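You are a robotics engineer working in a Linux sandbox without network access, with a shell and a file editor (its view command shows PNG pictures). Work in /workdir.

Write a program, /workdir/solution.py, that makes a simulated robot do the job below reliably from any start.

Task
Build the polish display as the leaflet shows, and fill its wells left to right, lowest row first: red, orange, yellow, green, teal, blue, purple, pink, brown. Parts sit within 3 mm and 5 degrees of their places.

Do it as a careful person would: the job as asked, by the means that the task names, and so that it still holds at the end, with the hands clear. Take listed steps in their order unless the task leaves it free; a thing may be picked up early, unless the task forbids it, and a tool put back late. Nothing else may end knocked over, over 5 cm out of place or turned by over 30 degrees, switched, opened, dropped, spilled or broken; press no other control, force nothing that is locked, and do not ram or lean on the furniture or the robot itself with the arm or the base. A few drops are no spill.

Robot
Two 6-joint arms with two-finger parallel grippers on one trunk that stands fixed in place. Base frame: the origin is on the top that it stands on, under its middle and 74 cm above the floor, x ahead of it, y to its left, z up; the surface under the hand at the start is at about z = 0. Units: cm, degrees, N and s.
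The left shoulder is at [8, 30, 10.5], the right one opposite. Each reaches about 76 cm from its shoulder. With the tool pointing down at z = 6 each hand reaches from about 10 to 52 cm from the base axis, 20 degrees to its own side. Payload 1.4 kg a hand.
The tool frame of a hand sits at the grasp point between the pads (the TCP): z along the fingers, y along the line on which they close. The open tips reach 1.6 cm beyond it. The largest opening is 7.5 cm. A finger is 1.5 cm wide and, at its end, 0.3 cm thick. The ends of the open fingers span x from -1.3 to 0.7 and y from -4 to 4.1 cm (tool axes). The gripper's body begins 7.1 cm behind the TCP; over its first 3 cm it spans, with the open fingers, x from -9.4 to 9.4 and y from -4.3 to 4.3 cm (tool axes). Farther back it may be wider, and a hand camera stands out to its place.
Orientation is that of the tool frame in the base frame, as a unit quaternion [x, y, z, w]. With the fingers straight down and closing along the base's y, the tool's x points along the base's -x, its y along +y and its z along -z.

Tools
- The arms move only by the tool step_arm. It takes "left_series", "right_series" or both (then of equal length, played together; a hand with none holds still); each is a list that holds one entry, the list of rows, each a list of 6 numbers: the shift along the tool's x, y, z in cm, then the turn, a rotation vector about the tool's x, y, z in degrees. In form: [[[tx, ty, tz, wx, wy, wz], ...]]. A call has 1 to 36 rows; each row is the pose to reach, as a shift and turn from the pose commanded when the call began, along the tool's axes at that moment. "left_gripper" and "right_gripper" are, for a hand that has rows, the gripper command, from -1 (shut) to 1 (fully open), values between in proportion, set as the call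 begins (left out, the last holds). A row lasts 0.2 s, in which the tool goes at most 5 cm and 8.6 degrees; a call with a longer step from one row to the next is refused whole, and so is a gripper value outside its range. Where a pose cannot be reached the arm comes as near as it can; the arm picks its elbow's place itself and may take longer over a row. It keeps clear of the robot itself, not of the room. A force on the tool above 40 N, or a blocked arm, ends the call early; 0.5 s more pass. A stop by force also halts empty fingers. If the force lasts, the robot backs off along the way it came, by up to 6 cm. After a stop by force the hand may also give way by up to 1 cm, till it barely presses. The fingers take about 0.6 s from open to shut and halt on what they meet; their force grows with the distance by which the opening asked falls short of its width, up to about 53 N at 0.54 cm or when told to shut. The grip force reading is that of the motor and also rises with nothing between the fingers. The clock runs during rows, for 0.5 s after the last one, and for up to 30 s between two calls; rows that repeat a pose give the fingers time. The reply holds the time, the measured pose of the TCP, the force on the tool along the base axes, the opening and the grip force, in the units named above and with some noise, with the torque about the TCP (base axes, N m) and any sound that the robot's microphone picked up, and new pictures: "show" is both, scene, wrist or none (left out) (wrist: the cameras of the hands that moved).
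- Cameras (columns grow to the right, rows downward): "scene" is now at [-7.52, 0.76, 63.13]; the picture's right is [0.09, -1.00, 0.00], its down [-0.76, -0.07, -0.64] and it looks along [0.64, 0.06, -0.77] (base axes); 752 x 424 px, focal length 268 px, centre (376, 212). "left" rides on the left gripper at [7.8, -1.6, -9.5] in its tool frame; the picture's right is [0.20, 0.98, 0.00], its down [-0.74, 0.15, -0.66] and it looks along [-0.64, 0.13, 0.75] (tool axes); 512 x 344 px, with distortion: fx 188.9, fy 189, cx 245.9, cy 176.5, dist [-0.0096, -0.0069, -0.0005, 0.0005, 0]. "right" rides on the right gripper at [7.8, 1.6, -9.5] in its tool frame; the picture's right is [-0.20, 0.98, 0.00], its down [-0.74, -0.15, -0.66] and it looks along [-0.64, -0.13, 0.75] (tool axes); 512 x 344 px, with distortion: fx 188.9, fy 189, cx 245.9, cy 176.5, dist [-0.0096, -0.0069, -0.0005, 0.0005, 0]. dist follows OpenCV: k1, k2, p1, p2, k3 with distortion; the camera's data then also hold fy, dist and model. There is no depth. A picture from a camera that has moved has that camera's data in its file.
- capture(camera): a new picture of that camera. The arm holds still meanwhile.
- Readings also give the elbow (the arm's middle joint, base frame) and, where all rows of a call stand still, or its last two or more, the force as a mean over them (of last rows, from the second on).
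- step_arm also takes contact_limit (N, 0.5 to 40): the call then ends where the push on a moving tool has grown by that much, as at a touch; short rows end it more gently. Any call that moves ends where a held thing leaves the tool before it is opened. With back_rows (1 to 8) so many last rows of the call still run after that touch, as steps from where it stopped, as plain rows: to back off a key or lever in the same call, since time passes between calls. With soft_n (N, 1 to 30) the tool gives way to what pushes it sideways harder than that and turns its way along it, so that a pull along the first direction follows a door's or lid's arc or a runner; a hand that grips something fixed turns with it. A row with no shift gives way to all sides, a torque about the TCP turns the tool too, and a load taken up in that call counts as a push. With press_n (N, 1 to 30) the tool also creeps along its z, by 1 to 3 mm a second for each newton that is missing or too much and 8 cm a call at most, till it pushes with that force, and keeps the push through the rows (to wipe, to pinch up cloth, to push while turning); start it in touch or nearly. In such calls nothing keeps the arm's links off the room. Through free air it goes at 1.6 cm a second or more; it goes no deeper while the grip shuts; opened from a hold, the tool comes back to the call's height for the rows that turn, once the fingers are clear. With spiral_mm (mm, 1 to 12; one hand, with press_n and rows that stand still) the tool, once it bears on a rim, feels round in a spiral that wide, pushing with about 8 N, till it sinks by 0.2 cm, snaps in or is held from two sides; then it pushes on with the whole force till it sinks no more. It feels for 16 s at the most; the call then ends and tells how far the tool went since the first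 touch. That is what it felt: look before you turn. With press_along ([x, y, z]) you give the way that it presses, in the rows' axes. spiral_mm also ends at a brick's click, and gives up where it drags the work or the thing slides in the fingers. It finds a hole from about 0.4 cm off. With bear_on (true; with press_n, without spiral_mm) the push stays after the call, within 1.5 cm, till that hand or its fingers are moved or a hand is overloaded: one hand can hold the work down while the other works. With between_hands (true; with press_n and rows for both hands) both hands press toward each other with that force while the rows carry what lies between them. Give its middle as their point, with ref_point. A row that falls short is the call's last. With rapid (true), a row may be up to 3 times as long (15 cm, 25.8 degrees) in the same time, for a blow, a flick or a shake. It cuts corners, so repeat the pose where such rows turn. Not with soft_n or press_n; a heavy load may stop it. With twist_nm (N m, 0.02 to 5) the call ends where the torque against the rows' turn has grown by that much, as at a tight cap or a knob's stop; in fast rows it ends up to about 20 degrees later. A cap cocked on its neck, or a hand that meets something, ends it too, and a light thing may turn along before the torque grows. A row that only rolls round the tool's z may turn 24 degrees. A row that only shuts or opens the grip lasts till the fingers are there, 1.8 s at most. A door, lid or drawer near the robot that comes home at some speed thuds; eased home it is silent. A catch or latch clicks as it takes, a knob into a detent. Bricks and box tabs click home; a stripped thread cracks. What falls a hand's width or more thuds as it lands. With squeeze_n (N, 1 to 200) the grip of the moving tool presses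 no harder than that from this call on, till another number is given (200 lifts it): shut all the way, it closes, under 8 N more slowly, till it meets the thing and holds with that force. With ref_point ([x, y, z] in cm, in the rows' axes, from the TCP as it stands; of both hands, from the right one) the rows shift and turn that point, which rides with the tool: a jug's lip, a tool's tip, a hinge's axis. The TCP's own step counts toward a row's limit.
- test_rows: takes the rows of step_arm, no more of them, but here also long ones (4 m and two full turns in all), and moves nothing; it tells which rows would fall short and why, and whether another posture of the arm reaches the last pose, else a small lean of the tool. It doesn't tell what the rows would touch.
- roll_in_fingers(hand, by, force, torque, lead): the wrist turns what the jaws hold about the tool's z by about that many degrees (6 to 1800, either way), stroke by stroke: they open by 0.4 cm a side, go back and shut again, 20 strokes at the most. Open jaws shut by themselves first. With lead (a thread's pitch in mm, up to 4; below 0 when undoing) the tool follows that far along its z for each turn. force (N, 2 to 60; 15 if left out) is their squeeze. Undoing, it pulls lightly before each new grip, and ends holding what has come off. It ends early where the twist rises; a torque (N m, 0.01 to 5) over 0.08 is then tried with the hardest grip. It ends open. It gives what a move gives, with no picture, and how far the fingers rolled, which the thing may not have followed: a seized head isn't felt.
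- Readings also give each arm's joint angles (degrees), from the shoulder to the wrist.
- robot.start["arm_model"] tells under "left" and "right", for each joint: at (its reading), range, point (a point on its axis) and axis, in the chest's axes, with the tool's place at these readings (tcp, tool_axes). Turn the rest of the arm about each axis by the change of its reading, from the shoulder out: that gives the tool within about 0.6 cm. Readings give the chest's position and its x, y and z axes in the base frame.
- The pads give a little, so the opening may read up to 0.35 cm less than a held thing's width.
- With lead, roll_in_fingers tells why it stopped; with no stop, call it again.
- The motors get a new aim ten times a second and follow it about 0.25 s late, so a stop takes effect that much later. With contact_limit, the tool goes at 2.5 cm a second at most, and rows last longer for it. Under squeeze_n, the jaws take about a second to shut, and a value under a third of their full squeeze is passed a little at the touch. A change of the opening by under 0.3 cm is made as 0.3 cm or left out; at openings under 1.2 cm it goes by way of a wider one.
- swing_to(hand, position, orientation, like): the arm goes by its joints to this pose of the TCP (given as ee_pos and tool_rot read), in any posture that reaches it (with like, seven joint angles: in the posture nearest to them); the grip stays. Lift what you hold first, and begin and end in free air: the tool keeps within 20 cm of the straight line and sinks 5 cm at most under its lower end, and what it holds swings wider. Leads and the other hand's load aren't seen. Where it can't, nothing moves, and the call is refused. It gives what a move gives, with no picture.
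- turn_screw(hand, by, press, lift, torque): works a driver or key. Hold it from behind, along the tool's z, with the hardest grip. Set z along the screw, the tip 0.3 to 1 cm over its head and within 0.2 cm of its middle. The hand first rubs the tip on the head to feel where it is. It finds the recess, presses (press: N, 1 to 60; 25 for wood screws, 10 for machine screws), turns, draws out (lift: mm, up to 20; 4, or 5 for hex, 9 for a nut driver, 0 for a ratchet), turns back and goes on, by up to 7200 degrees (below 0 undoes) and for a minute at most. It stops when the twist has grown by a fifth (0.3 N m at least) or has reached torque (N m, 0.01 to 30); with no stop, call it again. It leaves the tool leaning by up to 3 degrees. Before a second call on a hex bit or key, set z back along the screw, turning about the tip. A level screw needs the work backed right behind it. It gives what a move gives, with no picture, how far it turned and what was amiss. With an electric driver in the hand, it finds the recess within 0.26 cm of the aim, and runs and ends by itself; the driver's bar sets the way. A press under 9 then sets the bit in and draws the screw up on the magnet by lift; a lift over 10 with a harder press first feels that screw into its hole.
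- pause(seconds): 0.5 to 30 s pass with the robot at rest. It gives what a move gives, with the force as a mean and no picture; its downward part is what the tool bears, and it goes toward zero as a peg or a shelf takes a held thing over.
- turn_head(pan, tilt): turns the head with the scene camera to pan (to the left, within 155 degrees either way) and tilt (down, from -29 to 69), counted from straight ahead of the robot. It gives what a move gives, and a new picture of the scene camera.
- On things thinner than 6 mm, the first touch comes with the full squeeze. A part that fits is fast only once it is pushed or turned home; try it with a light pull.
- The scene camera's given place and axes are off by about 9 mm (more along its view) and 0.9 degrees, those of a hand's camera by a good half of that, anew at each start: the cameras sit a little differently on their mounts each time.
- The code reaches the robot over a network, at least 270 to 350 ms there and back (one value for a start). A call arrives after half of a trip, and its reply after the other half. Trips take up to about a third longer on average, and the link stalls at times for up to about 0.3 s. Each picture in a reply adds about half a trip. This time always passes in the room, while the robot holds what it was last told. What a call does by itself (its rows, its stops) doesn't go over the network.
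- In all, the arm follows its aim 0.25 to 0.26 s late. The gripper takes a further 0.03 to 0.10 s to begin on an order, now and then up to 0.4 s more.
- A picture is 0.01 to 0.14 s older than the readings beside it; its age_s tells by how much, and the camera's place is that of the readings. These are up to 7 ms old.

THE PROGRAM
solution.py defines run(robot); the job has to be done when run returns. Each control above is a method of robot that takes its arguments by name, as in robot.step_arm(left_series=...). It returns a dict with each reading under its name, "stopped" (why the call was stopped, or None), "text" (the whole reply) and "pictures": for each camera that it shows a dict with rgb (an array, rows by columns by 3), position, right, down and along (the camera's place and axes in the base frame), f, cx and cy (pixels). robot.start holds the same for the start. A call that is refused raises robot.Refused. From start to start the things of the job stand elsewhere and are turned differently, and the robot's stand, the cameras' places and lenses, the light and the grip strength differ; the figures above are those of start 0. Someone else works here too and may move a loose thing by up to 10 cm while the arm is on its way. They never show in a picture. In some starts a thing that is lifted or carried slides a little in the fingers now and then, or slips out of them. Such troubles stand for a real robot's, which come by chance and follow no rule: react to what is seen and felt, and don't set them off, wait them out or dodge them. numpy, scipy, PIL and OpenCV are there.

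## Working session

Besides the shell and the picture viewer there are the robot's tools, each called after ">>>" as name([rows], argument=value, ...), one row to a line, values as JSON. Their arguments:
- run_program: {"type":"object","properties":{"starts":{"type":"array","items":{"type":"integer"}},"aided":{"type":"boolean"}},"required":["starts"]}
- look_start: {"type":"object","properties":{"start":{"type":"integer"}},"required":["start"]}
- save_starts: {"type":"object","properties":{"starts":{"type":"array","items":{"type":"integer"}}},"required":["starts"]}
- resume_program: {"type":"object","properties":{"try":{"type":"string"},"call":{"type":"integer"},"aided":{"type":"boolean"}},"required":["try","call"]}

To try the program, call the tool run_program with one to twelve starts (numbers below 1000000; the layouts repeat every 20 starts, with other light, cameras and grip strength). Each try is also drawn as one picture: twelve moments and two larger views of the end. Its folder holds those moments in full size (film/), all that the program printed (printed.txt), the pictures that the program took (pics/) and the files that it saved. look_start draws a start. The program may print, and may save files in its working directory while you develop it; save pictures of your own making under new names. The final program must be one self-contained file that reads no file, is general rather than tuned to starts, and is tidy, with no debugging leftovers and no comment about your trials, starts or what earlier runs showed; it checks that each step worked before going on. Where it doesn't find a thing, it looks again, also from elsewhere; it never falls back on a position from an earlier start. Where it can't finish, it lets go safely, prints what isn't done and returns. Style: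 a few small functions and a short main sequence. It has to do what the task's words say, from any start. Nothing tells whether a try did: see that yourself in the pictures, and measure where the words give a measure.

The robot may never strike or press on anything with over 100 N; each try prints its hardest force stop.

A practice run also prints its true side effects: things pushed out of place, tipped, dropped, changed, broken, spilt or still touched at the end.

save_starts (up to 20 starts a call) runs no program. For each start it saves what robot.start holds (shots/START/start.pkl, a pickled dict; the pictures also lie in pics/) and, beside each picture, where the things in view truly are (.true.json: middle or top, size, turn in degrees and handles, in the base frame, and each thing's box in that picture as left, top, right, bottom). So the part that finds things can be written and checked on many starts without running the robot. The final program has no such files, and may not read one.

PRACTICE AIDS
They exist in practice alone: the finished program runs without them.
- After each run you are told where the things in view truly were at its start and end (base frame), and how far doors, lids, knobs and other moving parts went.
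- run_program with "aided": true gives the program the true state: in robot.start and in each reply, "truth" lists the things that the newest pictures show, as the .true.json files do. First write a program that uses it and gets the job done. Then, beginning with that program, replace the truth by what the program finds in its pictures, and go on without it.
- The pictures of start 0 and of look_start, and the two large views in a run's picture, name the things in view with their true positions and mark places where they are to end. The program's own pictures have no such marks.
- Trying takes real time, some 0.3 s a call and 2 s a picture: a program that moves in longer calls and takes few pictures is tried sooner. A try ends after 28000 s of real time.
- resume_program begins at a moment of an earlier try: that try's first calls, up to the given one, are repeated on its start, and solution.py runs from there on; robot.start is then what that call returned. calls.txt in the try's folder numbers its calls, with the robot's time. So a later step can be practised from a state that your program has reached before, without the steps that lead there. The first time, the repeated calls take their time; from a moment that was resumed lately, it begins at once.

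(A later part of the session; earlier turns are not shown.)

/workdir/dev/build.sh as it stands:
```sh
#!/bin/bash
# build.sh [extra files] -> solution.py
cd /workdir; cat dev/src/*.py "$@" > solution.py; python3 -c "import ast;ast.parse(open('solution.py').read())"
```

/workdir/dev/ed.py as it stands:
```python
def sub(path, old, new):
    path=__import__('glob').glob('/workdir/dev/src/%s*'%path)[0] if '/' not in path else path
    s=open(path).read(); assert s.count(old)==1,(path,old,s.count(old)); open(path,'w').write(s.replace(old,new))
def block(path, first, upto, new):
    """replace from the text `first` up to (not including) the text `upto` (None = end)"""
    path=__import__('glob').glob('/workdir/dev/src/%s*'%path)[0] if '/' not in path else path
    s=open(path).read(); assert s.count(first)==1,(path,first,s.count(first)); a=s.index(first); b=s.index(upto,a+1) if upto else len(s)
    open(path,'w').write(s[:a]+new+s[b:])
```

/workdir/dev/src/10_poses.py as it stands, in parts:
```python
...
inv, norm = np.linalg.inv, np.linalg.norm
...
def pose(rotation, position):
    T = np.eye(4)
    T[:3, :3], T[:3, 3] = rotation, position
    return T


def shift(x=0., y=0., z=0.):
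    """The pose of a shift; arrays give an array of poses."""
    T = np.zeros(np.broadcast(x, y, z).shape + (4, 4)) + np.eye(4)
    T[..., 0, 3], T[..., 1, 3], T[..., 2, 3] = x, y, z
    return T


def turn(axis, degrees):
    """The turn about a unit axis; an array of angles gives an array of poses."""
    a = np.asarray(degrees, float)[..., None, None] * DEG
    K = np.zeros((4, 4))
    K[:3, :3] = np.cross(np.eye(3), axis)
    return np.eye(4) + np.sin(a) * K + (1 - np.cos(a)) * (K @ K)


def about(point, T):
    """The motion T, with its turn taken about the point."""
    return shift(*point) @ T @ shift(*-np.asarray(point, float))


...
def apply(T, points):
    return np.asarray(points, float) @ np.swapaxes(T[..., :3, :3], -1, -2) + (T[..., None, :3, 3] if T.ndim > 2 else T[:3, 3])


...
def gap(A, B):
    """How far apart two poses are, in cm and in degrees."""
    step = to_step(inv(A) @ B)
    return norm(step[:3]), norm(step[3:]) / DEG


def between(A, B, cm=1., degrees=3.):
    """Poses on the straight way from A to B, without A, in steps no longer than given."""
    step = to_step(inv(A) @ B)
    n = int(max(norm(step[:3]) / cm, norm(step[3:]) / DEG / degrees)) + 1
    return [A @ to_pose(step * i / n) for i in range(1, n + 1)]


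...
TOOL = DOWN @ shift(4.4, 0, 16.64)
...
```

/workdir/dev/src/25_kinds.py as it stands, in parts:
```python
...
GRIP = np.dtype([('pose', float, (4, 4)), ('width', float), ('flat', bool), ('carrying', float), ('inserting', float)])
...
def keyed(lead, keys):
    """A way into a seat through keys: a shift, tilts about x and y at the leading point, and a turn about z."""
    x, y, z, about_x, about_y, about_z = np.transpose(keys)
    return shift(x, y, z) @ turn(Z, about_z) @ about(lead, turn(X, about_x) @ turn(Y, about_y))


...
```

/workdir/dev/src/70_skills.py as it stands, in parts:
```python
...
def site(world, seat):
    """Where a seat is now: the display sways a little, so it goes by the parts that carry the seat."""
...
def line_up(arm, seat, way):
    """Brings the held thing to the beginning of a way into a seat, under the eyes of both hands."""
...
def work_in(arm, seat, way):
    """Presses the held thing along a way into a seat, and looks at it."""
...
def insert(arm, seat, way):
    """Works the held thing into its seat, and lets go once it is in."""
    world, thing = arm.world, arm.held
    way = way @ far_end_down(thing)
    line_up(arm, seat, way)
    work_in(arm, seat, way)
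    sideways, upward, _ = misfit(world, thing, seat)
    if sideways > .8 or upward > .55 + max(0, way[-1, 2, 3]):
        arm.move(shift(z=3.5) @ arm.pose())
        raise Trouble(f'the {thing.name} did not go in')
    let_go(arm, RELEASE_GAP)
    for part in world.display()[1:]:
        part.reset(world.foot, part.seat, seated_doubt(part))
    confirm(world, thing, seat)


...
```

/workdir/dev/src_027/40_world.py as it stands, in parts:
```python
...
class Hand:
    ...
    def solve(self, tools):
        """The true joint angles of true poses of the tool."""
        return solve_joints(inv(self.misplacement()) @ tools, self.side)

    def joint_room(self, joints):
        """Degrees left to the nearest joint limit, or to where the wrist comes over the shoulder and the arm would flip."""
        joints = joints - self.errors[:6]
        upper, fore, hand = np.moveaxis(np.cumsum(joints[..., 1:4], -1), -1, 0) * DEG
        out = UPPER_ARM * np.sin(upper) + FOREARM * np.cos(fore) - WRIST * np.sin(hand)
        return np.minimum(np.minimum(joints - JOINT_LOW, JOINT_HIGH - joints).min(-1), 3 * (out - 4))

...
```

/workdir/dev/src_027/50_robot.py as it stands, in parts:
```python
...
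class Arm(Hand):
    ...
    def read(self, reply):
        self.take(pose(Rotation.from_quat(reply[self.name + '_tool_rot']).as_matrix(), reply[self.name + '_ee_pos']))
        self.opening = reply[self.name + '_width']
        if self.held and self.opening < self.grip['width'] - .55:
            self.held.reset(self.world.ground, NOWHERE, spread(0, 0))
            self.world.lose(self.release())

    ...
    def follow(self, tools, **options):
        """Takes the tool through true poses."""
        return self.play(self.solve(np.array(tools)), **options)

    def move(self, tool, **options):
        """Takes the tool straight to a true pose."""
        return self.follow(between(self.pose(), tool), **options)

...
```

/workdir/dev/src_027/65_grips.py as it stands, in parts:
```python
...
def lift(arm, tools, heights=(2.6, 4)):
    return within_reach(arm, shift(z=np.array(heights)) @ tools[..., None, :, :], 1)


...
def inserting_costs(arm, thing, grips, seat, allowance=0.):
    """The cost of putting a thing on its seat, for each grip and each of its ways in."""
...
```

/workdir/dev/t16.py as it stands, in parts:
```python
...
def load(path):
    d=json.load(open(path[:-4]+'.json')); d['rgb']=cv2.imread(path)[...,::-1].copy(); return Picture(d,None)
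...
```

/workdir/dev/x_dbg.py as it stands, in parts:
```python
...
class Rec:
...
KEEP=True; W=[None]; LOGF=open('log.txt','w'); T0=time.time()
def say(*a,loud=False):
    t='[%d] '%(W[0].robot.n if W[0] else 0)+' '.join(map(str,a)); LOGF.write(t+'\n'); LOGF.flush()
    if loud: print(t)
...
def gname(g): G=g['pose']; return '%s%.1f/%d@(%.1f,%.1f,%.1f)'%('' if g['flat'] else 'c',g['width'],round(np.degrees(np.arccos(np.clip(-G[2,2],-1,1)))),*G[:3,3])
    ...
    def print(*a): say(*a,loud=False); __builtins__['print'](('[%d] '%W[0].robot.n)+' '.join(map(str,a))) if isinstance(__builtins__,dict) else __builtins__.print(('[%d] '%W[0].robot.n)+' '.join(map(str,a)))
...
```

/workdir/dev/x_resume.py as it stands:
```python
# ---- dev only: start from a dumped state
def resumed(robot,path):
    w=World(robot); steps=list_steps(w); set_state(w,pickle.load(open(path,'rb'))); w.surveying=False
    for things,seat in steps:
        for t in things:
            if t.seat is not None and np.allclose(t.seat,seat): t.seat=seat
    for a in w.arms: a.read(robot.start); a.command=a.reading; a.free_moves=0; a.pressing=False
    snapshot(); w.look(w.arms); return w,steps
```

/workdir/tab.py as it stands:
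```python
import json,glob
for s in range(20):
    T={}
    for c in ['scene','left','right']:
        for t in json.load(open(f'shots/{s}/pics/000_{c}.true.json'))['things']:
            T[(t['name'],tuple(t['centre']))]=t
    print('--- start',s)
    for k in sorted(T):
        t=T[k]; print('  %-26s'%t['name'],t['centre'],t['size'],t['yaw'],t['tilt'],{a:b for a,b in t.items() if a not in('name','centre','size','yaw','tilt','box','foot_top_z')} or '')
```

View /workdir/runs/030_start9/strip.png

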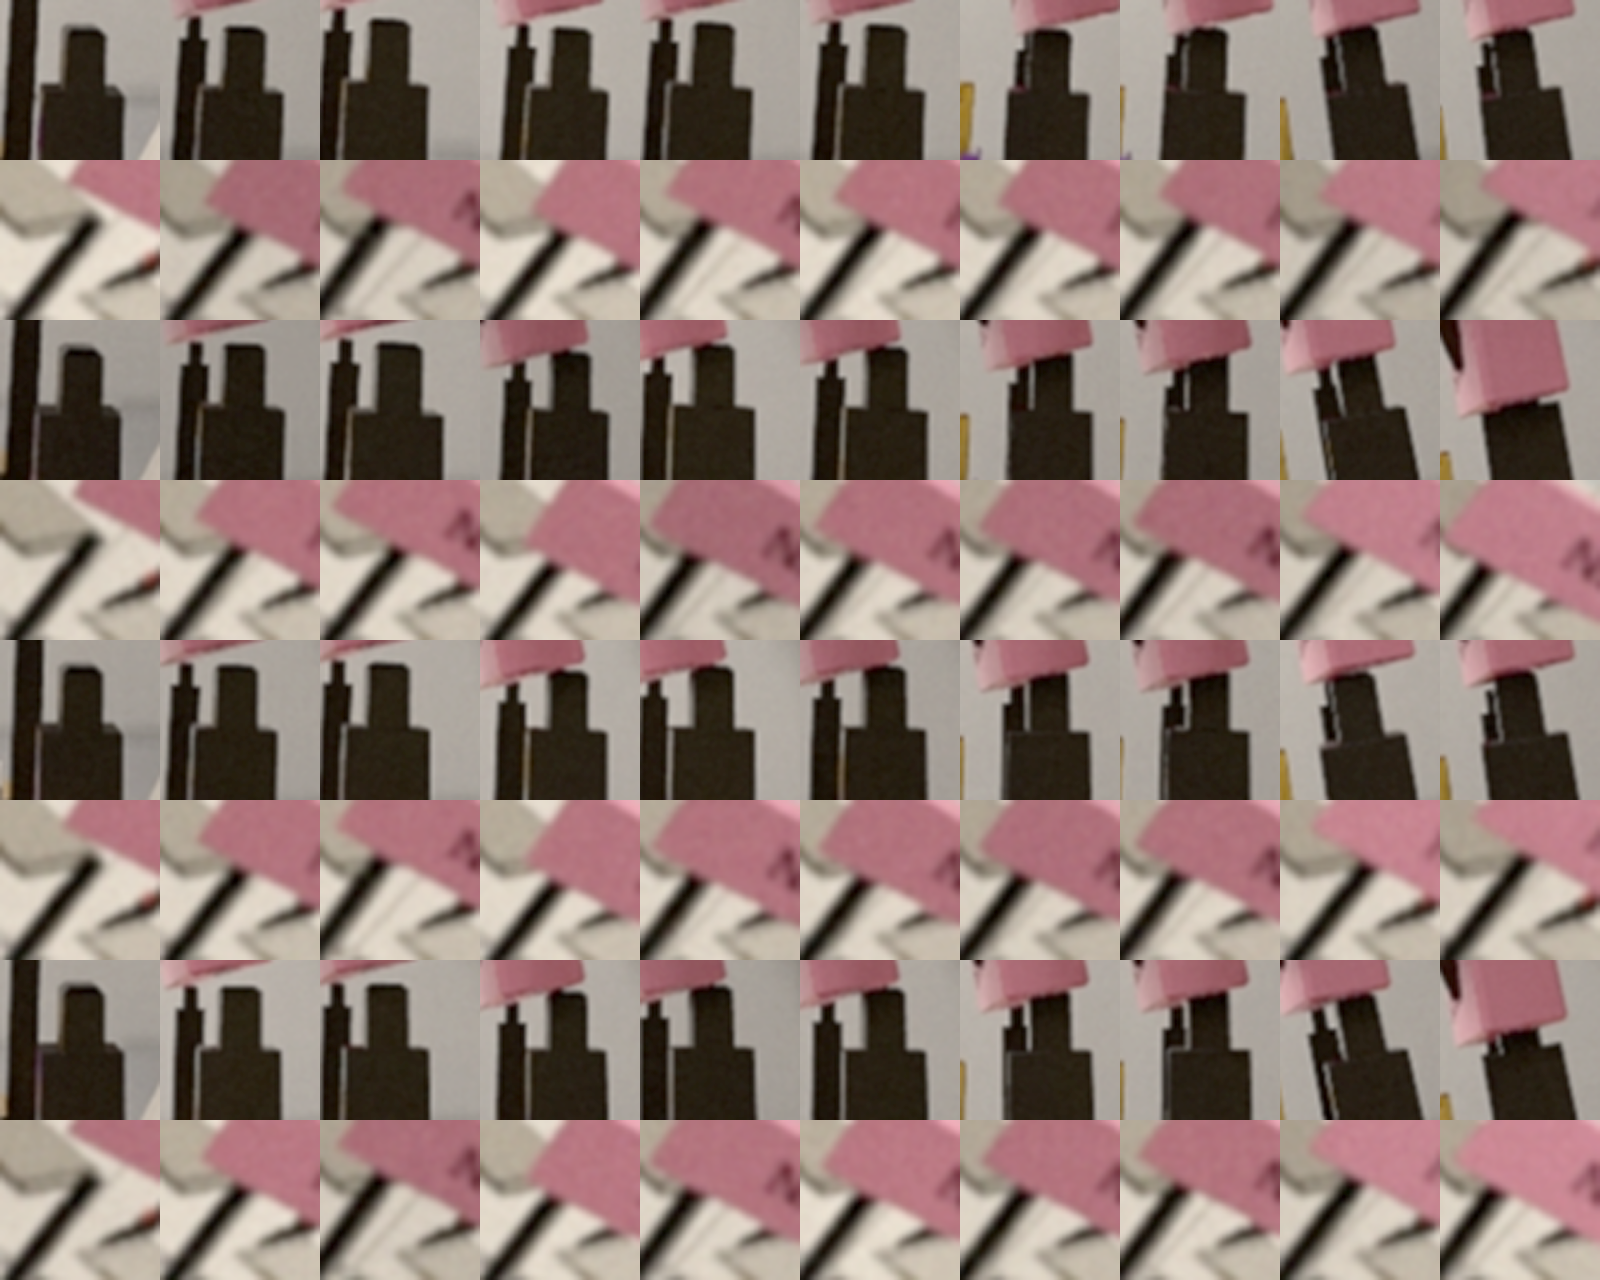

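```bash
cd /workdir; grep cmd runs/030_start9/log.txt | tail -20 | cut -c1-150 | sed 's/array//'
```

```text
[72] 0 cmd [-0.78  0.07  2.58] read [-0.8   0.05  2.44] [ -2.7 -14.2   0.1] true (([-1. ,  0. ,  2.5]), 1.0, 12) F [4.5, 1.3, 0.7]
[74] 1 cmd [-0.78  0.07  0.83] read [-0.78  0.39  1.3 ] [ -1.6 -14.8  -0.2] true (([-0.9,  0.3,  1.3]), 1.0, 13) F [3.5, 2.1, 1.7]
[76] 2 cmd [-0.78  1.07  0.78] read [-0.78  1.29  1.26] [ -1.5 -14.6  -0. ] true [] F [-3.2, -3.3, -1.2]
[78] 3 cmd [-0.78 -0.93  0.68] read [-0.94 -0.54  0.93] [ -1.6 -14.2   0.1] true [] F [3.3, 3.3, 2.2]
[80] 4 cmd [-0.78  0.74  0.58] read [-1.13  0.84  0.82] [ -2.  -13.9   0.4] true (([-1.3,  0.7,  0.9]), 1.0, 12) F [-2.3, -2.4, -2.1]
[82] 5 cmd [-0.78  0.07  0.58] read [-0.89  0.4   0.88] [ -1.7 -14.    0.1] true (([-1.3,  0.5,  0.9]), 1.0, 12) F [2.3, 2.3, 1.0]
[84] 6 cmd [0.32 0.07 0.48] read [-0.52  0.38  0.82] [ -1.6 -13.    1.6] true (([-1. ,  0.5,  0.9]), 3.0, 11) F [-6.5, -2.2, -2.8]
[86] 7 cmd [0.32 0.08 0.38] read [-0.51  0.51  0.85] [ -1.2 -13.8   1.3] true (([-1.1,  0.7,  0.9]), 3.0, 12) F [-0.1, -0.1, -0.1]
[88] 8 cmd [0.35 0.07 0.14] read [0.11 0.57 1.07] [-0.7 -3.   1.1] true (([-0.2,  0.7,  1.3]), 3.0, 1) F [-3.2, -2.3, 0.0]
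[90] 9 cmd [-0.04  0.07 -0.56] read [0.1  0.81 1.19] [ 0.2 -3.6  1.2] true (([-0.2,  0.8,  1.4]), 2.0, 2) F [-3.3, -1.5, 3.5]
[103] 0 cmd [-0.78  0.07  2.58] read [-0.72  0.11  2.74] [ -2.5 -14.5  -0.4] true (([-1. ,  0.1,  2.8]), 0.0, 12) F [-3.5, -1.6, -3.6]
[105] 1 cmd [-0.78  0.07  0.83] read [-0.6   0.22  1.31] [ -1.6 -14.6  -0.3] true (([-0.8,  0.2,  1.3]), 1.0, 12) F [3.5, 1.9, 2.3]
[107] 2 cmd [-0.78  1.07  0.78] read [-0.69  1.21  1.24] [ -1.7 -14.4  -0.1] true (([-0.8,  1. ,  1.3]), 1.0, 12) F [-3.4, -3.7, -2.1]
[109] 3 cmd [-0.78 -0.93  0.68] read [-0.89 -0.56  0.96] [ -1.6 -14.   -0.1] true [] F [2.1, 1.8, 0.6]
[111] 4 cmd [-0.78  0.74  0.58] read [-1.04  0.91  0.84] [ -2.  -13.6   0.3] true (([-1.3,  0.8,  0.9]), 1.0, 11) F [-3.6, -2.3, -1.6]
[113] 5 cmd [-0.78  0.07  0.58] read [-0.88  0.29  0.9 ] [ -1.7 -14.    0.1] true (([-1.3,  0.4,  0.9]), 1.0, 11) F [4.1, 2.6, 3.3]
[115] 6 cmd [0.32 0.07 0.48] read [-0.47  0.38  0.89] [ -1.  -13.    1.5] true (([-1. ,  0.5,  1. ]), 3.0, 10) F [-5.7, -2.0, -1.7]
[117] 7 cmd [0.32 0.08 0.38] read [-0.47  0.51  0.93] [ -0.7 -13.7   1.3] true (([-1. ,  0.6,  1. ]), 3.0, 11) F [2.0, 2.3, 2.9]
[119] 8 cmd [0.35 0.07 0.14] read [-0.29  0.43  1.01] [-0.7 -2.3  1.2] true (([-0.7,  0.5,  1.2]), 3.0, 0) F [-0.9, -0.7, 3.5]
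[121] 9 cmd [-0.04  0.07 -0.56] read [-0.21  0.68  0.43] [-0.2 -2.8  1.9] true (([-0.6,  0.7,  0.6]), 3.0, 1) F [-5.7, -3.9, -2.7]
```

```bash
cd /workdir
cat > dev/x_h4.py <<'EOF'
def hinge(s,lean,tilt,inset=.3,yaw=2.2,push=1.3,bias=0,down=1.5,zin=0.):
    """s: the end that goes in first"""
    K=[(-inset,s*inset,2.6,-s*lean,-tilt,0),(-inset,s*inset+bias*.4,.8,-s*lean,-tilt,0),(.5,-s*push+bias*.5,.6,-s*lean,-tilt,0),
       (.4,-s*.7*push+bias*.5,.4,-s*5,0,0),(0,bias*.5,zin,-s*4,0,0),(0,bias*.5,zin,-s*4,0,yaw*.6),(0,bias*.7,zin,-s*down,0,yaw*.6),(0,bias*.7,zin,-s*down,0,-yaw),(0,bias*.7+.3,zin,-s*down,0,yaw),(0,bias*.7-.3,zin,-s*down,0,-yaw),(0,bias*.7,zin,-s*down,0,0),(0,bias*.5,-.3,0,0,0)]
    x,y,z,ax,ay,az=np.transpose(K)
    return shift(x,y,z)@about((-.4,s*9.2,0),turn(Z,az)@turn(X,ax)@turn(Y,ay))
def both(inset,lean,bias,amp=1.,z=0):
    K=np.array([(-inset,0,2.8,0,-14,0),(-inset,0,1.15,0,-14,0),(-inset,amp,1.1,0,-14,0),(-inset,-amp,1,0,-14,0),(-inset,.67*amp,1,0,-14,0),(-inset,0,1,0,-14,0),
       (.7,0,.7,0,-14,.7),(.7,0,.6,0,-14,-.7),(.4,0,.4,0,-2,0),(0,0,-.2,0,-1.5,0)],float); K[:,3]=-lean; K[1:,1]+=bias; K[1:6,2]+=z
    return keyed((-.4,-8.8*np.sign(lean),0),K)
def run(robot):
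    w,steps=resumed(robot,STATE); seat=steps[-1][1]; thing=w.things[-1]; arm=thing.parent; R={}
    held=np.array([arm.grip],GRIP); held['pose']=inv(thing.local); costs=inserting_costs(arm,thing,held,seat,.2)[0]
    flip=pose(np.round(thing.kind.ways[costs.argmin()][-1,:3,:3]),0); say('wrist',apply(flip,inv(TOOL@thing.local)[:3,3]),gname(arm.grip),loud=True)
    try:
      for rep in range(REPS):
        for name,way in VARIANTS.items():
            way=way@flip; room=arm.joint_room(arm.solve(site(w,seat)@way@inv(thing.local))).min()
            if room<0: say(name,'out of reach',room); continue
            line_up(arm,seat,way); thing.misses=0; work_in(arm,seat,way)
            E=inv(site(w,seat))@thing.pose()@flip; ends=apply(E,[(0,-8.8,0),(0,8.8,0)])-[(0,-8.8,0),(0,8.8,0)]
            code=''.join('o' if abs(e[0])>.55 else 'T' if e[2]>.8 else 'i' for e in ends); R.setdefault(name,[]).append(code)
            say(name,code,ends[0].round(2),ends[1].round(2),'pivot %.0f'%gap(inv(thing.local),arm.grip['pose'])[1],'room %.0f'%room)
            arm.move(shift(z=3.5)@arm.pose())
    finally:
        for k,v in R.items(): print(k,' '.join(v))
EOF
cat > /tmp/cfg.py <<'EOF'
STATE='/workdir/state_026_start9_451.pkl'; REPS=5; KEEP=False
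VARIANTS={'near':hinge(-1,12,12,bias=-.4),'far':hinge(1,8,12,bias=-.6,down=3.5,zin=-.2),'both':both(.15,1.2,-.3)}
EOF
dev/build.sh dev/x_dbg.py dev/state.py dev/x_resume.py dev/x_h4.py /tmp/cfg.py
```

```text
(no output)
```

>>> resume_program(try="026_start9", call=451, aided=true)

```text
start 9: the program crashed; ended at 1468 s after 31 calls; force stops 1, the hardest at 40 N; side effects: riser sign is still touched; picture: runs/031_start9/film.png
truly, at the start (base frame, cm): marble display foot middle [37.5, 15.7, 0.9], turned -90.0 degrees; stepped side panel middle [33.7, 53.1, 11.0], turned -86.0 degrees; stepped side panel middle [34.1, 47.7, 11.0], turned -86.0 degrees; white display shelf middle [35.2, 32.6, 1.6], turned 4.0 degrees; square red gel bottle middle [54.8, -11.4, 1.3], turned -75.0 degrees; square orange gel bottle middle [32.1, -25.4, 4.0], turned -90.0 degrees; square yellow gel bottle middle [48.9, -27.6, 4.0], turned 72.0 degrees; white display shelf middle [37.3, -5.0, 1.6], turned 0.0 degrees; square green gel bottle middle [42.5, -25.4, 4.0], turned -90.0 degrees; square teal gel bottle middle [12.9, -18.0, 3.2], turned 156.0 degrees; square blue gel bottle middle [42.5, -19.2, 4.0], turned -90.0 degrees; white display shelf middle [37.3, -12.2, 1.6], turned 0.0 degrees; square purple gel bottle middle [37.3, -25.4, 4.0], turned -90.0 degrees; square pink gel bottle middle [32.1, -19.2, 4.0], turned -90.0 degrees; square brown gel bottle middle [15.3, -11.3, 3.2], turned -85.0 degrees; gold front rail middle [34.8, 38.1, 1.7], turned 4.0 degrees
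truly, at the end (base frame, cm): marble display foot middle [37.5, 15.7, 0.9], turned -90.0 degrees; stepped side panel middle [37.5, 6.9, 10.6], turned -90.0 degrees; stepped side panel middle [37.5, 24.5, 10.6], turned -90.0 degrees; white display shelf middle [42.6, 15.7, 11.8], turned -90.0 degrees; square red gel bottle middle [32.6, 20.9, 7.8], turned 0.0 degrees; square orange gel bottle middle [32.6, 15.8, 7.8], turned 0.0 degrees; square yellow gel bottle middle [32.6, 10.5, 7.8], turned -179.0 degrees; white display shelf middle [37.6, 15.7, 8.3], turned -90.0 degrees; square green gel bottle middle [37.7, 20.9, 11.3], turned -90.0 degrees; square teal gel bottle middle [37.6, 15.7, 11.3], turned -89.0 degrees; square blue gel bottle middle [37.6, 10.5, 11.3], turned -90.0 degrees; white display shelf middle [32.6, 15.7, 4.8], turned 90.0 degrees; square purple gel bottle middle [42.6, 20.8, 14.8], turned 1.0 degrees; square pink gel bottle middle [42.7, 15.6, 14.8], turned -1.0 degrees; square brown gel bottle middle [42.6, 10.4, 14.8], turned 0.0 degrees; gold front rail middle [29.1, 15.8, 3.5], turned -90.0 degrees
[1] [1] wrist [  0.04 -18.44  14.57] 1.6/60@(0.0,-6.1,2.5)
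[31] near iT
[31] both iT
Traceback (most recent call last):
  File "solution.py", line 1899, in run
    line_up(arm,seat,way); thing.misses=0; work_in(arm,seat,way)
    ~~~~~~~^^^^^^^^^^^^^^
  File "solution.py", line 1401, in line_up
    travel(arm, hover)
    ~~~~~~^^^^^^^^^^^^
  File "solution.py", line 1120, in travel
    raise Trouble(f'the {arm.name} arm was stopped on its way')
<run_path>.Trouble: the right arm was stopped on its way
```

```bash
cd /workdir; grep "pivot\|reach" runs/031_start9/log.txt | cut -c1-150
```

```text
[14] near iT [ 0.06 -0.05  0.4 ] [ 0.28 -0.06  0.95] pivot 1 room 14
[15] far out of reach -11.653081236682937
[29] both iT [0.05 0.08 0.76] [-0.23  0.08  1.1 ] pivot 2 room 8
```

```bash
cd /workdir; tail -5 runs/031_start9/log.txt | cut -c1-200; tail -4 runs/031_start9/calls.txt; ls runs/031_start9/film | tail -3; python3 - <<'EOF'
import pickle,numpy as np
f=open('/workdir/runs/031_start9/rec.pkl','rb'); L=[]
try:
    while 1: L.append(pickle.load(f))
except Exception: pass
for n,(name,k,r) in enumerate(L):
    if n>=27: print(n,name,{a:(np.round(np.array(b)[0][[0,-1]],2).tolist(),len(b[0])) if 'series' in a else b for a,b in k.items()})
EOF
```

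```text
[29]    target header [  0.89 219.  ] T[45.6, 16.0, 22.1] y-88 t2 d[ 0.69 -0.38 -0.16] t1
[29] both iT [0.05 0.08 0.76] [-0.23  0.08  1.1 ] pivot 2 room 8
[31] STOP stopped in row 6 (right hand): the force on the tool passed its limit at 40 N (the reading
[31] near iT
[31] both iT
479 1462.3 s step_arm
480 1463.5 s step_arm
481 1465.7 s step_arm
482 1467.5 s step_arm
09_1468s.png
10_1468s.png
11_1468s.png
27 step_arm {'right_series': ([[0.21, 0.02, 0.07, -0.17, -0.06, 0.18], [2.11, -0.32, 0.93, 0.42, 0.09, 0.52]], 36), 'contact_limit': 25}
28 step_arm {'right_series': ([[0.02, -0.02, 0.01, -0.73, -0.04, 1.12], [0.64, 0.31, 0.39, -6.81, -0.4, 10.53]], 12), 'contact_limit': 25}
29 step_arm {'left_series': ([[0.0, 0.0, 0.0, 0.0, 0.0, 0.0], [0.0, 0.0, 0.0, 0.0, 0.0, 0.0]], 2), 'right_series': ([[0.0, 0.0, 0.0, 0.0, 0.0, 0.0], [0.0, 0.0, 0.0, 0.0, 0.0, 0.0]], 2), 'show': 'wrist'}
30 step_arm {'right_series': ([[-1.87, 0.0, -0.44, -0.54, -2.03, -0.95], [-3.06, 0.94, -1.84, -0.55, -2.01, -0.92]], 4)}
31 step_arm {'right_series': ([[-0.4, -0.37, 0.08, 0.7, -1.13, -1.01], [-0.96, -0.15, -0.78, 8.04, -10.71, -9.95]], 9)}
```

View /workdir/runs/031_start9/film.png

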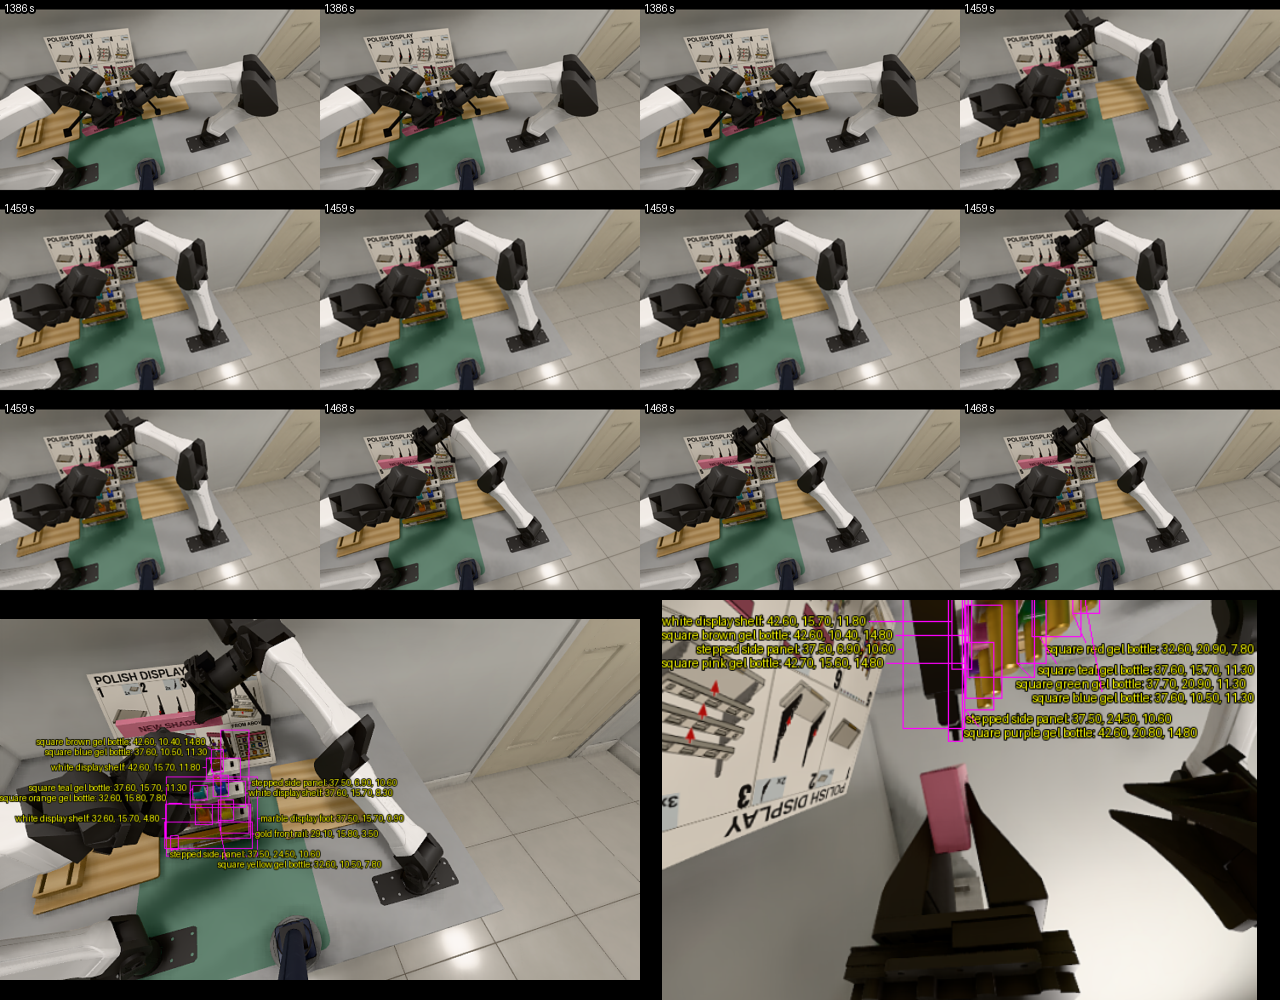

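```bash
cd /workdir; python3 - <<'EOF'
exec(open('dev/ed.py').read())
sub('70',"        arm.move(shift(z=3.5) @ arm.pose())\n","        arm.move(lift(arm, arm.pose(), (2, 2.7, 3.5))[-1])\n")
p='/workdir/dev/x_h4.py'
sub(p,"arm.move(shift(z=3.5)@arm.pose())","arm.move(lift(arm,arm.pose(),(2,2.7,3.5))[-1])")
sub(p,"thing.misses=0; work_in(arm,seat,way)\n","""thing.misses=0
            if rep<TRACE:
                S=site(w,seat); keys=S@way@inv(thing.local); P=np.array([(0,-8.8,0),(0,8.8,0)])
                for k in range(1,len(keys)-1):
                    arm.follow(between(keys[k-1],keys[k],.25,1.5),pressing=True,contact_limit=25)
                    c,r=(apply(inv(S)@T@flip,P)-P for T in (keys[k]@thing.local,thing.pose())); say('    key',k,'cmd',*c.round(1),'read',*r.round(2))
            work_in(arm,seat,way[-2:] if rep<TRACE else way)
""")
EOF
cat > /tmp/cfg.py <<'EOF'
STATE='/workdir/state_026_start9_451.pkl'; REPS=6; KEEP=False; TRACE=2
VARIANTS={'near':hinge(-1,12,12,bias=-.4,yaw=3.2),'both':both(.2,2,-.4)}
EOF
dev/build.sh dev/x_dbg.py dev/state.py dev/x_resume.py dev/x_h4.py /tmp/cfg.py
```

```text
(no output)
```

>>> resume_program(try="026_start9", call=451, aided=true)

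```text
start 9: the program ran to its end; ended at 1739 s after 164 calls; force stops 0; side effects: riser sign is still touched; picture: runs/032_start9/film.png
truly, at the start (base frame, cm): marble display foot middle [37.5, 15.7, 0.9], turned -90.0 degrees; stepped side panel middle [33.7, 53.1, 11.0], turned -86.0 degrees; stepped side panel middle [34.1, 47.7, 11.0], turned -86.0 degrees; white display shelf middle [35.2, 32.6, 1.6], turned 4.0 degrees; square red gel bottle middle [54.8, -11.4, 1.3], turned -75.0 degrees; square orange gel bottle middle [32.1, -25.4, 4.0], turned -90.0 degrees; square yellow gel bottle middle [48.9, -27.6, 4.0], turned 72.0 degrees; white display shelf middle [37.3, -5.0, 1.6], turned 0.0 degrees; square green gel bottle middle [42.5, -25.4, 4.0], turned -90.0 degrees; square teal gel bottle middle [12.9, -18.0, 3.2], turned 156.0 degrees; square blue gel bottle middle [42.5, -19.2, 4.0], turned -90.0 degrees; white display shelf middle [37.3, -12.2, 1.6], turned 0.0 degrees; square purple gel bottle middle [37.3, -25.4, 4.0], turned -90.0 degrees; square pink gel bottle middle [32.1, -19.2, 4.0], turned -90.0 degrees; square brown gel bottle middle [15.3, -11.3, 3.2], turned -85.0 degrees; gold front rail middle [34.8, 38.1, 1.7], turned 4.0 degrees
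truly, at the end (base frame, cm): marble display foot middle [37.5, 15.7, 0.9], turned -90.0 degrees; stepped side panel middle [37.5, 6.9, 10.6], turned -90.0 degrees; stepped side panel middle [37.6, 24.5, 10.6], turned -90.0 degrees; white display shelf middle [42.6, 15.7, 11.8], turned -90.0 degrees; square red gel bottle middle [32.7, 20.9, 7.8], turned 0.0 degrees; square orange gel bottle middle [32.6, 15.8, 7.8], turned 0.0 degrees; square yellow gel bottle middle [32.6, 10.6, 7.8], turned -179.0 degrees; white display shelf middle [37.6, 15.7, 8.3], turned -90.0 degrees; square green gel bottle middle [37.7, 20.9, 11.3], turned -90.0 degrees; square teal gel bottle middle [37.6, 15.7, 11.3], turned -89.0 degrees; square blue gel bottle middle [37.6, 10.5, 11.3], turned -90.0 degrees; white display shelf middle [32.6, 15.7, 4.8], turned 90.0 degrees; square purple gel bottle middle [42.7, 20.9, 14.8], turned 0.0 degrees; square pink gel bottle middle [42.7, 15.7, 14.8], turned -1.0 degrees; square brown gel bottle middle [42.6, 10.5, 14.8], turned 0.0 degrees; gold front rail middle [29.1, 15.8, 3.5], turned -90.0 degrees
[1] [1] wrist [  0.04 -18.44  14.57] 1.6/60@(0.0,-6.1,2.5)
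[164] near iT iT ii ii iT ii
[164] both TT iT ii ii ii
```

```bash
cd /workdir; grep "pivot\|reach\|key" runs/032_start9/log.txt | cut -c1-150
```

```text
[14]     key 1 cmd [-0.3 -0.5  1. ] [-0.3 -0.9  4.6] read [-0.17 -0.49  1.2 ] [-0.07 -0.89  4.91]
[15]     key 2 cmd [0.5 1.1 0.8] [0.5 0.7 4.4] read [0.09 1.04 0.9 ] [0.03 0.65 4.59]
[16]     key 3 cmd [0.4 0.7 0.4] [0.4 0.6 2. ] read [0.17 0.68 0.71] [0.2  0.62 2.21]
[17]     key 4 cmd [-0.  -0.2  0. ] [-0.  -0.2  1.3] read [ 0.17 -0.08  0.28] [ 0.18 -0.13  1.58]
[18]     key 5 cmd [-0.  -0.2  0. ] [-0.6 -0.2  1.3] read [ 0.16 -0.16  0.29] [-0.29 -0.21  1.47]
[19]     key 6 cmd [-0.  -0.3  0. ] [-0.6 -0.3  0.5] read [ 0.04 -0.26  0.47] [-0.61 -0.28  1.09]
[20]     key 7 cmd [ 0.  -0.3  0. ] [ 1.  -0.3  0.5] read [ 0.02 -0.31  0.21] [ 0.61 -0.33  0.84]
[21]     key 8 cmd [-0.  0.  0.] [-1.   0.   0.5] read [0.19 0.04 0.41] [-0.67  0.    1.02]
[22]     key 9 cmd [ 0.  -0.6  0. ] [ 1.  -0.6  0.5] read [ 0.08 -0.3   0.24] [ 0.57 -0.32  0.91]
[23]     key 10 cmd [-0.  -0.3  0. ] [-0.  -0.3  0.5] read [ 0.16 -0.14  0.29] [ 0.39 -0.15  0.82]
[25] near iT [ 0.07 -0.08  0.39] [ 0.33 -0.09  0.96] pivot 2 room 11
[32]     key 1 cmd [-0.2 -0.4  1.2] [-0.2 -0.4  0.6] read [-0.17 -0.19  1.58] [-0.14 -0.2   1.04]
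[33]     key 2 cmd [-0.2  0.6  1.2] [-0.2  0.6  0.6] read [-0.14  0.67  1.56] [-0.2   0.66  1.05]
[34]     key 3 cmd [-0.2 -1.4  1.1] [-0.2 -1.4  0.5] read [-0.23 -1.23  1.47] [-0.33 -1.24  1.01]
[35]     key 4 cmd [-0.2  0.3  1.1] [-0.2  0.3  0.5] read [-0.13  0.37  1.49] [-0.23  0.37  1.  ]
[36]     key 5 cmd [-0.2 -0.4  1.1] [-0.2 -0.4  0.5] read [-0.   -0.12  1.47] [-0.05 -0.13  1.06]
[37]     key 6 cmd [ 0.8 -0.4  0.8] [ 0.6 -0.4  0.2] read [ 0.46 -0.18  1.36] [ 0.09 -0.19  0.95]
[38]     key 7 cmd [ 0.6 -0.4  0.7] [ 0.8 -0.4  0.1] read [ 0.26 -0.04  1.13] [ 0.14 -0.04  0.95]
[39]     key 8 cmd [ 0.4 -0.4  0.4] [ 0.4 -0.4 -0.2] read [ 0.32 -0.14  0.89] [ 0.1  -0.14  0.56]
[41] both TT [0.04 0.05 0.9 ] [-0.27  0.04  1.08] pivot 2 room 0
[52]     key 1 cmd [-0.3 -0.5  1. ] [-0.3 -0.9  4.6] read [-0.21 -0.3   1.22] [-0.21 -0.71  5.01]
[53]     key 2 cmd [0.5 1.1 0.8] [0.5 0.7 4.4] read [0.06 1.08 0.77] [0.02 0.69 4.46]
[54]     key 3 cmd [0.4 0.7 0.4] [0.4 0.6 2. ] read [0.12 0.87 0.74] [0.08 0.79 2.38]
[55]     key 4 cmd [-0.  -0.2  0. ] [-0.  -0.2  1.3] read [0.2  0.14 0.63] [0.11 0.07 2.26]
[56]     key 5 cmd [-0.  -0.2  0. ] [-0.6 -0.2  1.3] read [0.12 0.15 0.55] [-0.44  0.08  1.91]
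[57]     key 6 cmd [-0.  -0.3  0. ] [-0.6 -0.3  0.5] read [0.03 0.06 0.6 ] [-0.62  0.03  1.37]
[58]     key 7 cmd [ 0.  -0.3  0. ] [ 1.  -0.3  0.5] read [ 0.04 -0.06  0.22] [ 0.8  -0.09  0.82]
[59]     key 8 cmd [-0.  0.  0.] [-1.   0.   0.5] read [0.13 0.12 0.32] [-0.67  0.1   0.66]
[60]     key 9 cmd [ 0.  -0.6  0. ] [ 1.  -0.6  0.5] read [ 0.16 -0.34  0.24] [ 0.94 -0.37  0.84]
[61]     key 10 cmd [-0.  -0.3  0. ] [-0.  -0.3  0.5] read [ 0.13 -0.05  0.35] [ 0.28 -0.06  0.92]
[63] near iT [0.1  0.04 0.39] [0.11 0.03 1.05] pivot 3 room 8
[64] both out of reach -7.509812977483776
[78] near ii [ 0.01 -0.07  0.08] [-0.34 -0.07  0.55] pivot 4 room 1
[87] both iT [0.05 0.09 0.77] [-0.21  0.09  0.96] pivot 3 room 8
[102] near ii [ 0.05 -0.06  0.26] [-0.14 -0.07  0.74] pivot 4 room 8
[117] both ii [-0.02 -0.09  0.17] [-0.4 -0.1  0.1] pivot 5 room 5
[128] near iT [ 0.06 -0.03  0.28] [-0.22 -0.04  0.86] pivot 4 room 16
[139] both ii [-0.15 -0.06  0.06] [-0.22 -0.07 -0.18] pivot 6 room 1
[148] near ii [0.03 0.01 0.23] [-0.27 -0.    0.77] pivot 4 room 16
[163] both ii [-0.19 -0.08  0.07] [-0.25 -0.08 -0.11] pivot 6 room 2
```

```bash
cd /workdir; for r in 025_start2 026_start4 026_start7 026_start8 026_start9; do echo $r; awk '/plan_pick/{n=NR} {l[NR]=$0} END{for(i=n;i<=NR;i++) print l[i]}' runs/$r/log.txt | grep "close_in [lr]\|misfit\|insert [lr]" | cut -c1-110; done; python3 tab.py | head -24 | cut -c1-150
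```

```text
025_start2
[428] close_in left header 1.6/30@(0.0,6.8,2.9)
[444] close_in right header 1.6/90@(0.0,-6.3,1.8)
[456] insert right header
[471]   -> misfit [0.17 0.36 1.75] [ 0.13  0.15  0.23  0.48 -1.65 -0.32] - 0s
[474]   -> misfit [0.15 0.16 0.45] [ 0.09  0.04  0.1  -0.23  0.12 -0.37] - 0s
026_start4
[409] close_in left header 1.6/30@(-0.0,0.6,2.9)
[424] close_in right header 1.6/60@(0.0,-5.5,2.1)
[435] insert right header
[450]   -> misfit [0.36 1.1  2.21] [ 0.18  0.46  0.76  1.85 -0.96 -0.75] - 0s
[451] insert right header
[459]   -> misfit [1.62 1.62 3.78] [-0.93  1.09  1.17  2.5  -0.1   2.83] - 0s
[462] close_in left header 1.6/60@(-0.0,0.5,2.1)
[471] insert left header
[481]   -> misfit [0.17 0.04 1.79] [ 0.13  0.27  0.02  0.16 -1.75  0.35] - 0s
[484]   -> misfit [0.08 0.12 0.25] [ 0.    0.08  0.08  0.16 -0.19 -0.05] - 0s
026_start7
[465] close_in left header 1.6/30@(0.0,-0.3,2.3)
[480] close_in right header 1.6/60@(-0.0,6.1,2.4)
[490] insert right header
[506]   -> misfit [0.16 1.14 2.11] [  0.07   0.38   0.82  -2.    -2.62 179.73] - 0s
[507] insert right header
[517]   -> misfit [0.05 0.28 1.53] [  0.02   0.18   0.15  -2.27  -0.79 179.91] - 0s
[520]   -> misfit [0.06 0.1  0.14] [0.05 0.02 0.08 0.11 0.09 0.04] - 0s
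026_start8
[463] close_in left header 1.6/15@(-0.0,0.3,3.1)
[480] close_in right header 1.6/75@(0.0,-6.3,2.1)
[491] insert right header
[509]   -> misfit [0.32 0.26 1.52] [ 0.11  0.23  0.17 -0.54  0.91 -1.1 ] - 0s
[512]   -> misfit [0.08 0.06 0.19] [ 0.04  0.04  0.06  0.03 -0.12  0.14] - 0s
026_start9
[431] close_in left header 1.6/30@(-0.0,0.3,2.3)
[442] close_in right header 1.6/60@(0.0,-6.1,2.5)
[451] insert right header
[469]   -> misfit [0.38 1.27 2.88] [-0.13  0.47  0.88  2.19 -1.37  1.27] - 0s
[470] insert right header
[482]   -> misfit [0.55 0.62 4.49] [ 0.22  0.49  0.56 -0.13 -4.17 -1.65] - 0s
[483] insert right header
[491]   -> misfit [1.13 1.06 3.99] [-0.59  0.48  0.64  2.3  -1.49  2.89] - 0s
[492] insert right header
[504]   -> misfit [0.86 0.69 2.85] [-0.45  0.13  0.4   1.55 -1.14  2.1 ] - 0s
[505] insert right header
[519]   -> misfit [0.15 0.21 3.57] [ 0.08  0.21  0.1   0.31 -3.53 -0.44] - 0s
[522]   -> misfit [0.04 0.12 0.25] [ 0.03  0.06  0.06 -0.24 -0.03 -0.06] - 0s
--- start 0
  gold front rail            [29.7, 32.5, 1.7] [20.6, 1.6, 1.8] -4.0 0 
  marble display foot        [34.3, 9.0, 0.9] [22.0, 20.0, 1.8] -90.0 0 
  square blue gel bottle     [42.5, -24.2, 4.0] [2.6, 2.6, 6.4] -90.0 0 
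  square brown gel bottle    [24.7, -20.2, 4.0] [2.6, 2.6, 6.4] 47.0 0 
  square green gel bottle    [39.4, -30.3, 4.0] [2.6, 2.6, 6.4] -123.0 0 
  square orange gel bottle   [30.6, -31.0, 4.0] [2.6, 2.6, 6.4] -173.0 0 
  square pink gel bottle     [32.1, -24.2, 4.0] [2.6, 2.6, 6.4] -90.0 0 
  square purple gel bottle   [53.3, -38.4, 1.3] [2.6, 2.6, 6.4] -118.0 91 
  square red gel bottle      [37.3, -24.2, 4.0] [2.6, 2.6, 6.4] -90.0 0 
  square teal gel bottle     [16.5, -13.1, 3.2] [2.6, 2.6, 6.4] -173.0 0 
  square yellow gel bottle   [49.8, -25.0, 4.0] [2.6, 2.6, 6.4] 151.0 0 
  stepped side panel         [30.3, 42.1, 11.0] [0.8, 18.4, 20.1] -94.0 0 
  stepped side panel         [30.6, 47.5, 11.0] [0.8, 18.4, 20.1] -94.0 0 
  white display shelf        [29.3, 27.0, 1.6] [20.6, 4.2, 1.6] -4.0 0 
  white display shelf        [37.3, -10.0, 1.6] [20.6, 4.2, 1.6] 0.0 0 
  white display shelf        [39.1, -17.8, 1.6] [20.6, 4.2, 1.6] 2.0 0 
--- start 1
  gold front rail            [36.5, 39.0, 1.7] [20.6, 1.6, 1.8] 0.0 0 
  marble display foot        [37.9, 15.2, 0.9] [22.0, 20.0, 1.8] -85.0 0 
  square blue gel bottle     [42.5, -19.2, 4.0] [2.6, 2.6, 6.4] -90.0 0 
  square brown gel bottle    [14.3, -15.8, 3.2] [2.6, 2.6, 6.4] -112.0 0 
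  square green gel bottle    [47.9, -32.3, 1.3] [2.6, 2.6, 6.4] -159.0 91 
  square orange gel bottle   [32.1, -25.4, 4.0] [2.6, 2.6, 6.4] -90.0 0 Traceback (most recent call last):
  File "/workdir/tab.py", line 9, in <module>
    t=T[k]; print('  %-26s'%t['name'],t['centre'],t['size'],t['yaw'],t['tilt'],{a:b for a,b in t.items() if a not in('name','centre','size','yaw','tilt','box','foot_top_z')} or '')
            ~~~~~^^^^^^^^^^^^^^^^^^^^^^^^^^^^^^^^^^^^^^^^^^^^^^^^^^^^^^^^^^^^^^^^^^^^^^^^^^^^^^^^^^^^^^^^^^^^^^^^^^^^^^^^^^^^^^^^^^^^^^^^^^^^^^^^^^^^^^^^^^^^^^^^^^^^^^^^^^^^^^^^^^^
BrokenPipeError: [Errno 32] Broken pipe
```

```bash
cd /workdir; cat dev/why.py | cut -c1-220; grep -n "def " dev/lib.py dev/fake.py | cut -c1-160; cat dev/all.sh
```

```text
import sys
ARGS=sys.argv[1:]; __name__='x'
exec(open('/workdir/dev/fake.py').read())
BN=['f+','f-','palm','cam','base','upper','fore','j5','wrist','load']
def explain(arm,q,opening,load=None,without=(),floor=.8):
    w=arm.world; fr=arm.frames(q[None]); B=arm.bodies(fr,opening)+([(load[0],fr[6]@load[1])] if load else []); o=w.other(arm)
    S={'table':w.solids(floor=floor)[:1],'furn':np.array(w.furniture),'other':o.solids(),'self0':LINK_BODIES[0].planes@inv(fr[0][0]),'self1':LINK_BODIES[1].planes@inv(fr[1][0])}
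    S.update({t.name+str(i):t.solids() for i,t in enumerate(w.found()) if t is not arm.held and t not in without}); out=[]
    for bn,b in zip(BN,B):
        for sn,s in S.items():
            if bn=='base' or sn.startswith('self') and bn in('upper','fore'): continue
            out.append((round(float(clearance([b],s)[0]),2),bn,sn))
    return q.round(0),sorted(out)[:3]
_fr=find_route
def find_route(arm,goal,opening,margin):
    r=_fr(arm,goal,opening,margin)
    if r is None and margin<2: print(' from',explain(arm,arm.true_joints(),opening,load_of(arm)),'\n to',explain(arm,goal,opening,load_of(arm)),'\n other',arm.world.other(arm).true_joints().round(0))
    return r
def go(n,upto=99,tries=2):
    global LOG
    rb=Fake(n); w=World(rb); w.n=n; steps=list_steps(w); survey(w)
    for k,(things,seat) in enumerate(steps):
        LOG=[]
        while not any(t.seat is seat for t in things):
            if k==upto or sum(t.misses for t in things)>=tries: print('stuck at',k,things[0].name,LOG); return w,things,seat
            t=min([t for t in things if t.seat is None],key=lambda t:(t.parent not in w.arms,t.middle()[1]))
            try: advance(w,t,seat)
            except Trouble as e: t.misses+=1; print(e)
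    return w,None,None
if ARGS:
  for n in ARGS: print('==',n); go(int(n),tries=1)
dev/lib.py:4:def start(s): return pickle.load(open(f'/workdir/shots/{s}/start.pkl','rb'))
dev/lib.py:5:def truth(s):
dev/lib.py:10:def canvas(rgb,k=3,gamma=.7): return cv2.resize((255*(np.clip(rgb[...,::-1],0,255)/255.)**gamma).astype(np.uint8),None,fx=k,fy=k,interpolation=cv2
dev/lib.py:11:def dots(im,px,k=3,col=(0,0,255),r=1):
dev/lib.py:13:def cam_pose(p): return pose(Rotation.from_matrix(np.c_[p['right'],p['down'],p['along']]).as_matrix(),p['position'])
dev/lib.py:14:def tool_pose(r,side): return pose(Rotation.from_quat(r[side+'_tool_rot']).as_matrix(),r[side+'_ee_pos'])
dev/lib.py:15:def grid(ims,cols,out='/workdir/pics/a.png'):
dev/fake.py:4:def tpose(t,shape):
dev/fake.py:11:    def __init__(s,n):
dev/fake.py:13:    def step_arm(s,**k):
dev/fake.py:25:def survey(w):
dev/fake.py:42:def search(w): w.stale=False
dev/fake.py:45:def close_in(arm,thing,grip):
#!/bin/bash
export OMP_NUM_THREADS=1 OPENBLAS_NUM_THREADS=1; cd /workdir
(timeout 560 python3 dev/fake.py 0 2 4 6 8 10 12 14 16 18 > /tmp/f0.txt 2>&1 &  timeout 560 python3 dev/fake.py 1 3 5 7 9 11 13 15 17 19 > /tmp/f1.txt 2>&1; wait)
cat /tmp/f0.txt /tmp/f1.txt | uniq -c | sed 's/@-\?0//g; s/^ *1 //; s/Trying again: //' | cut -c1-330
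```

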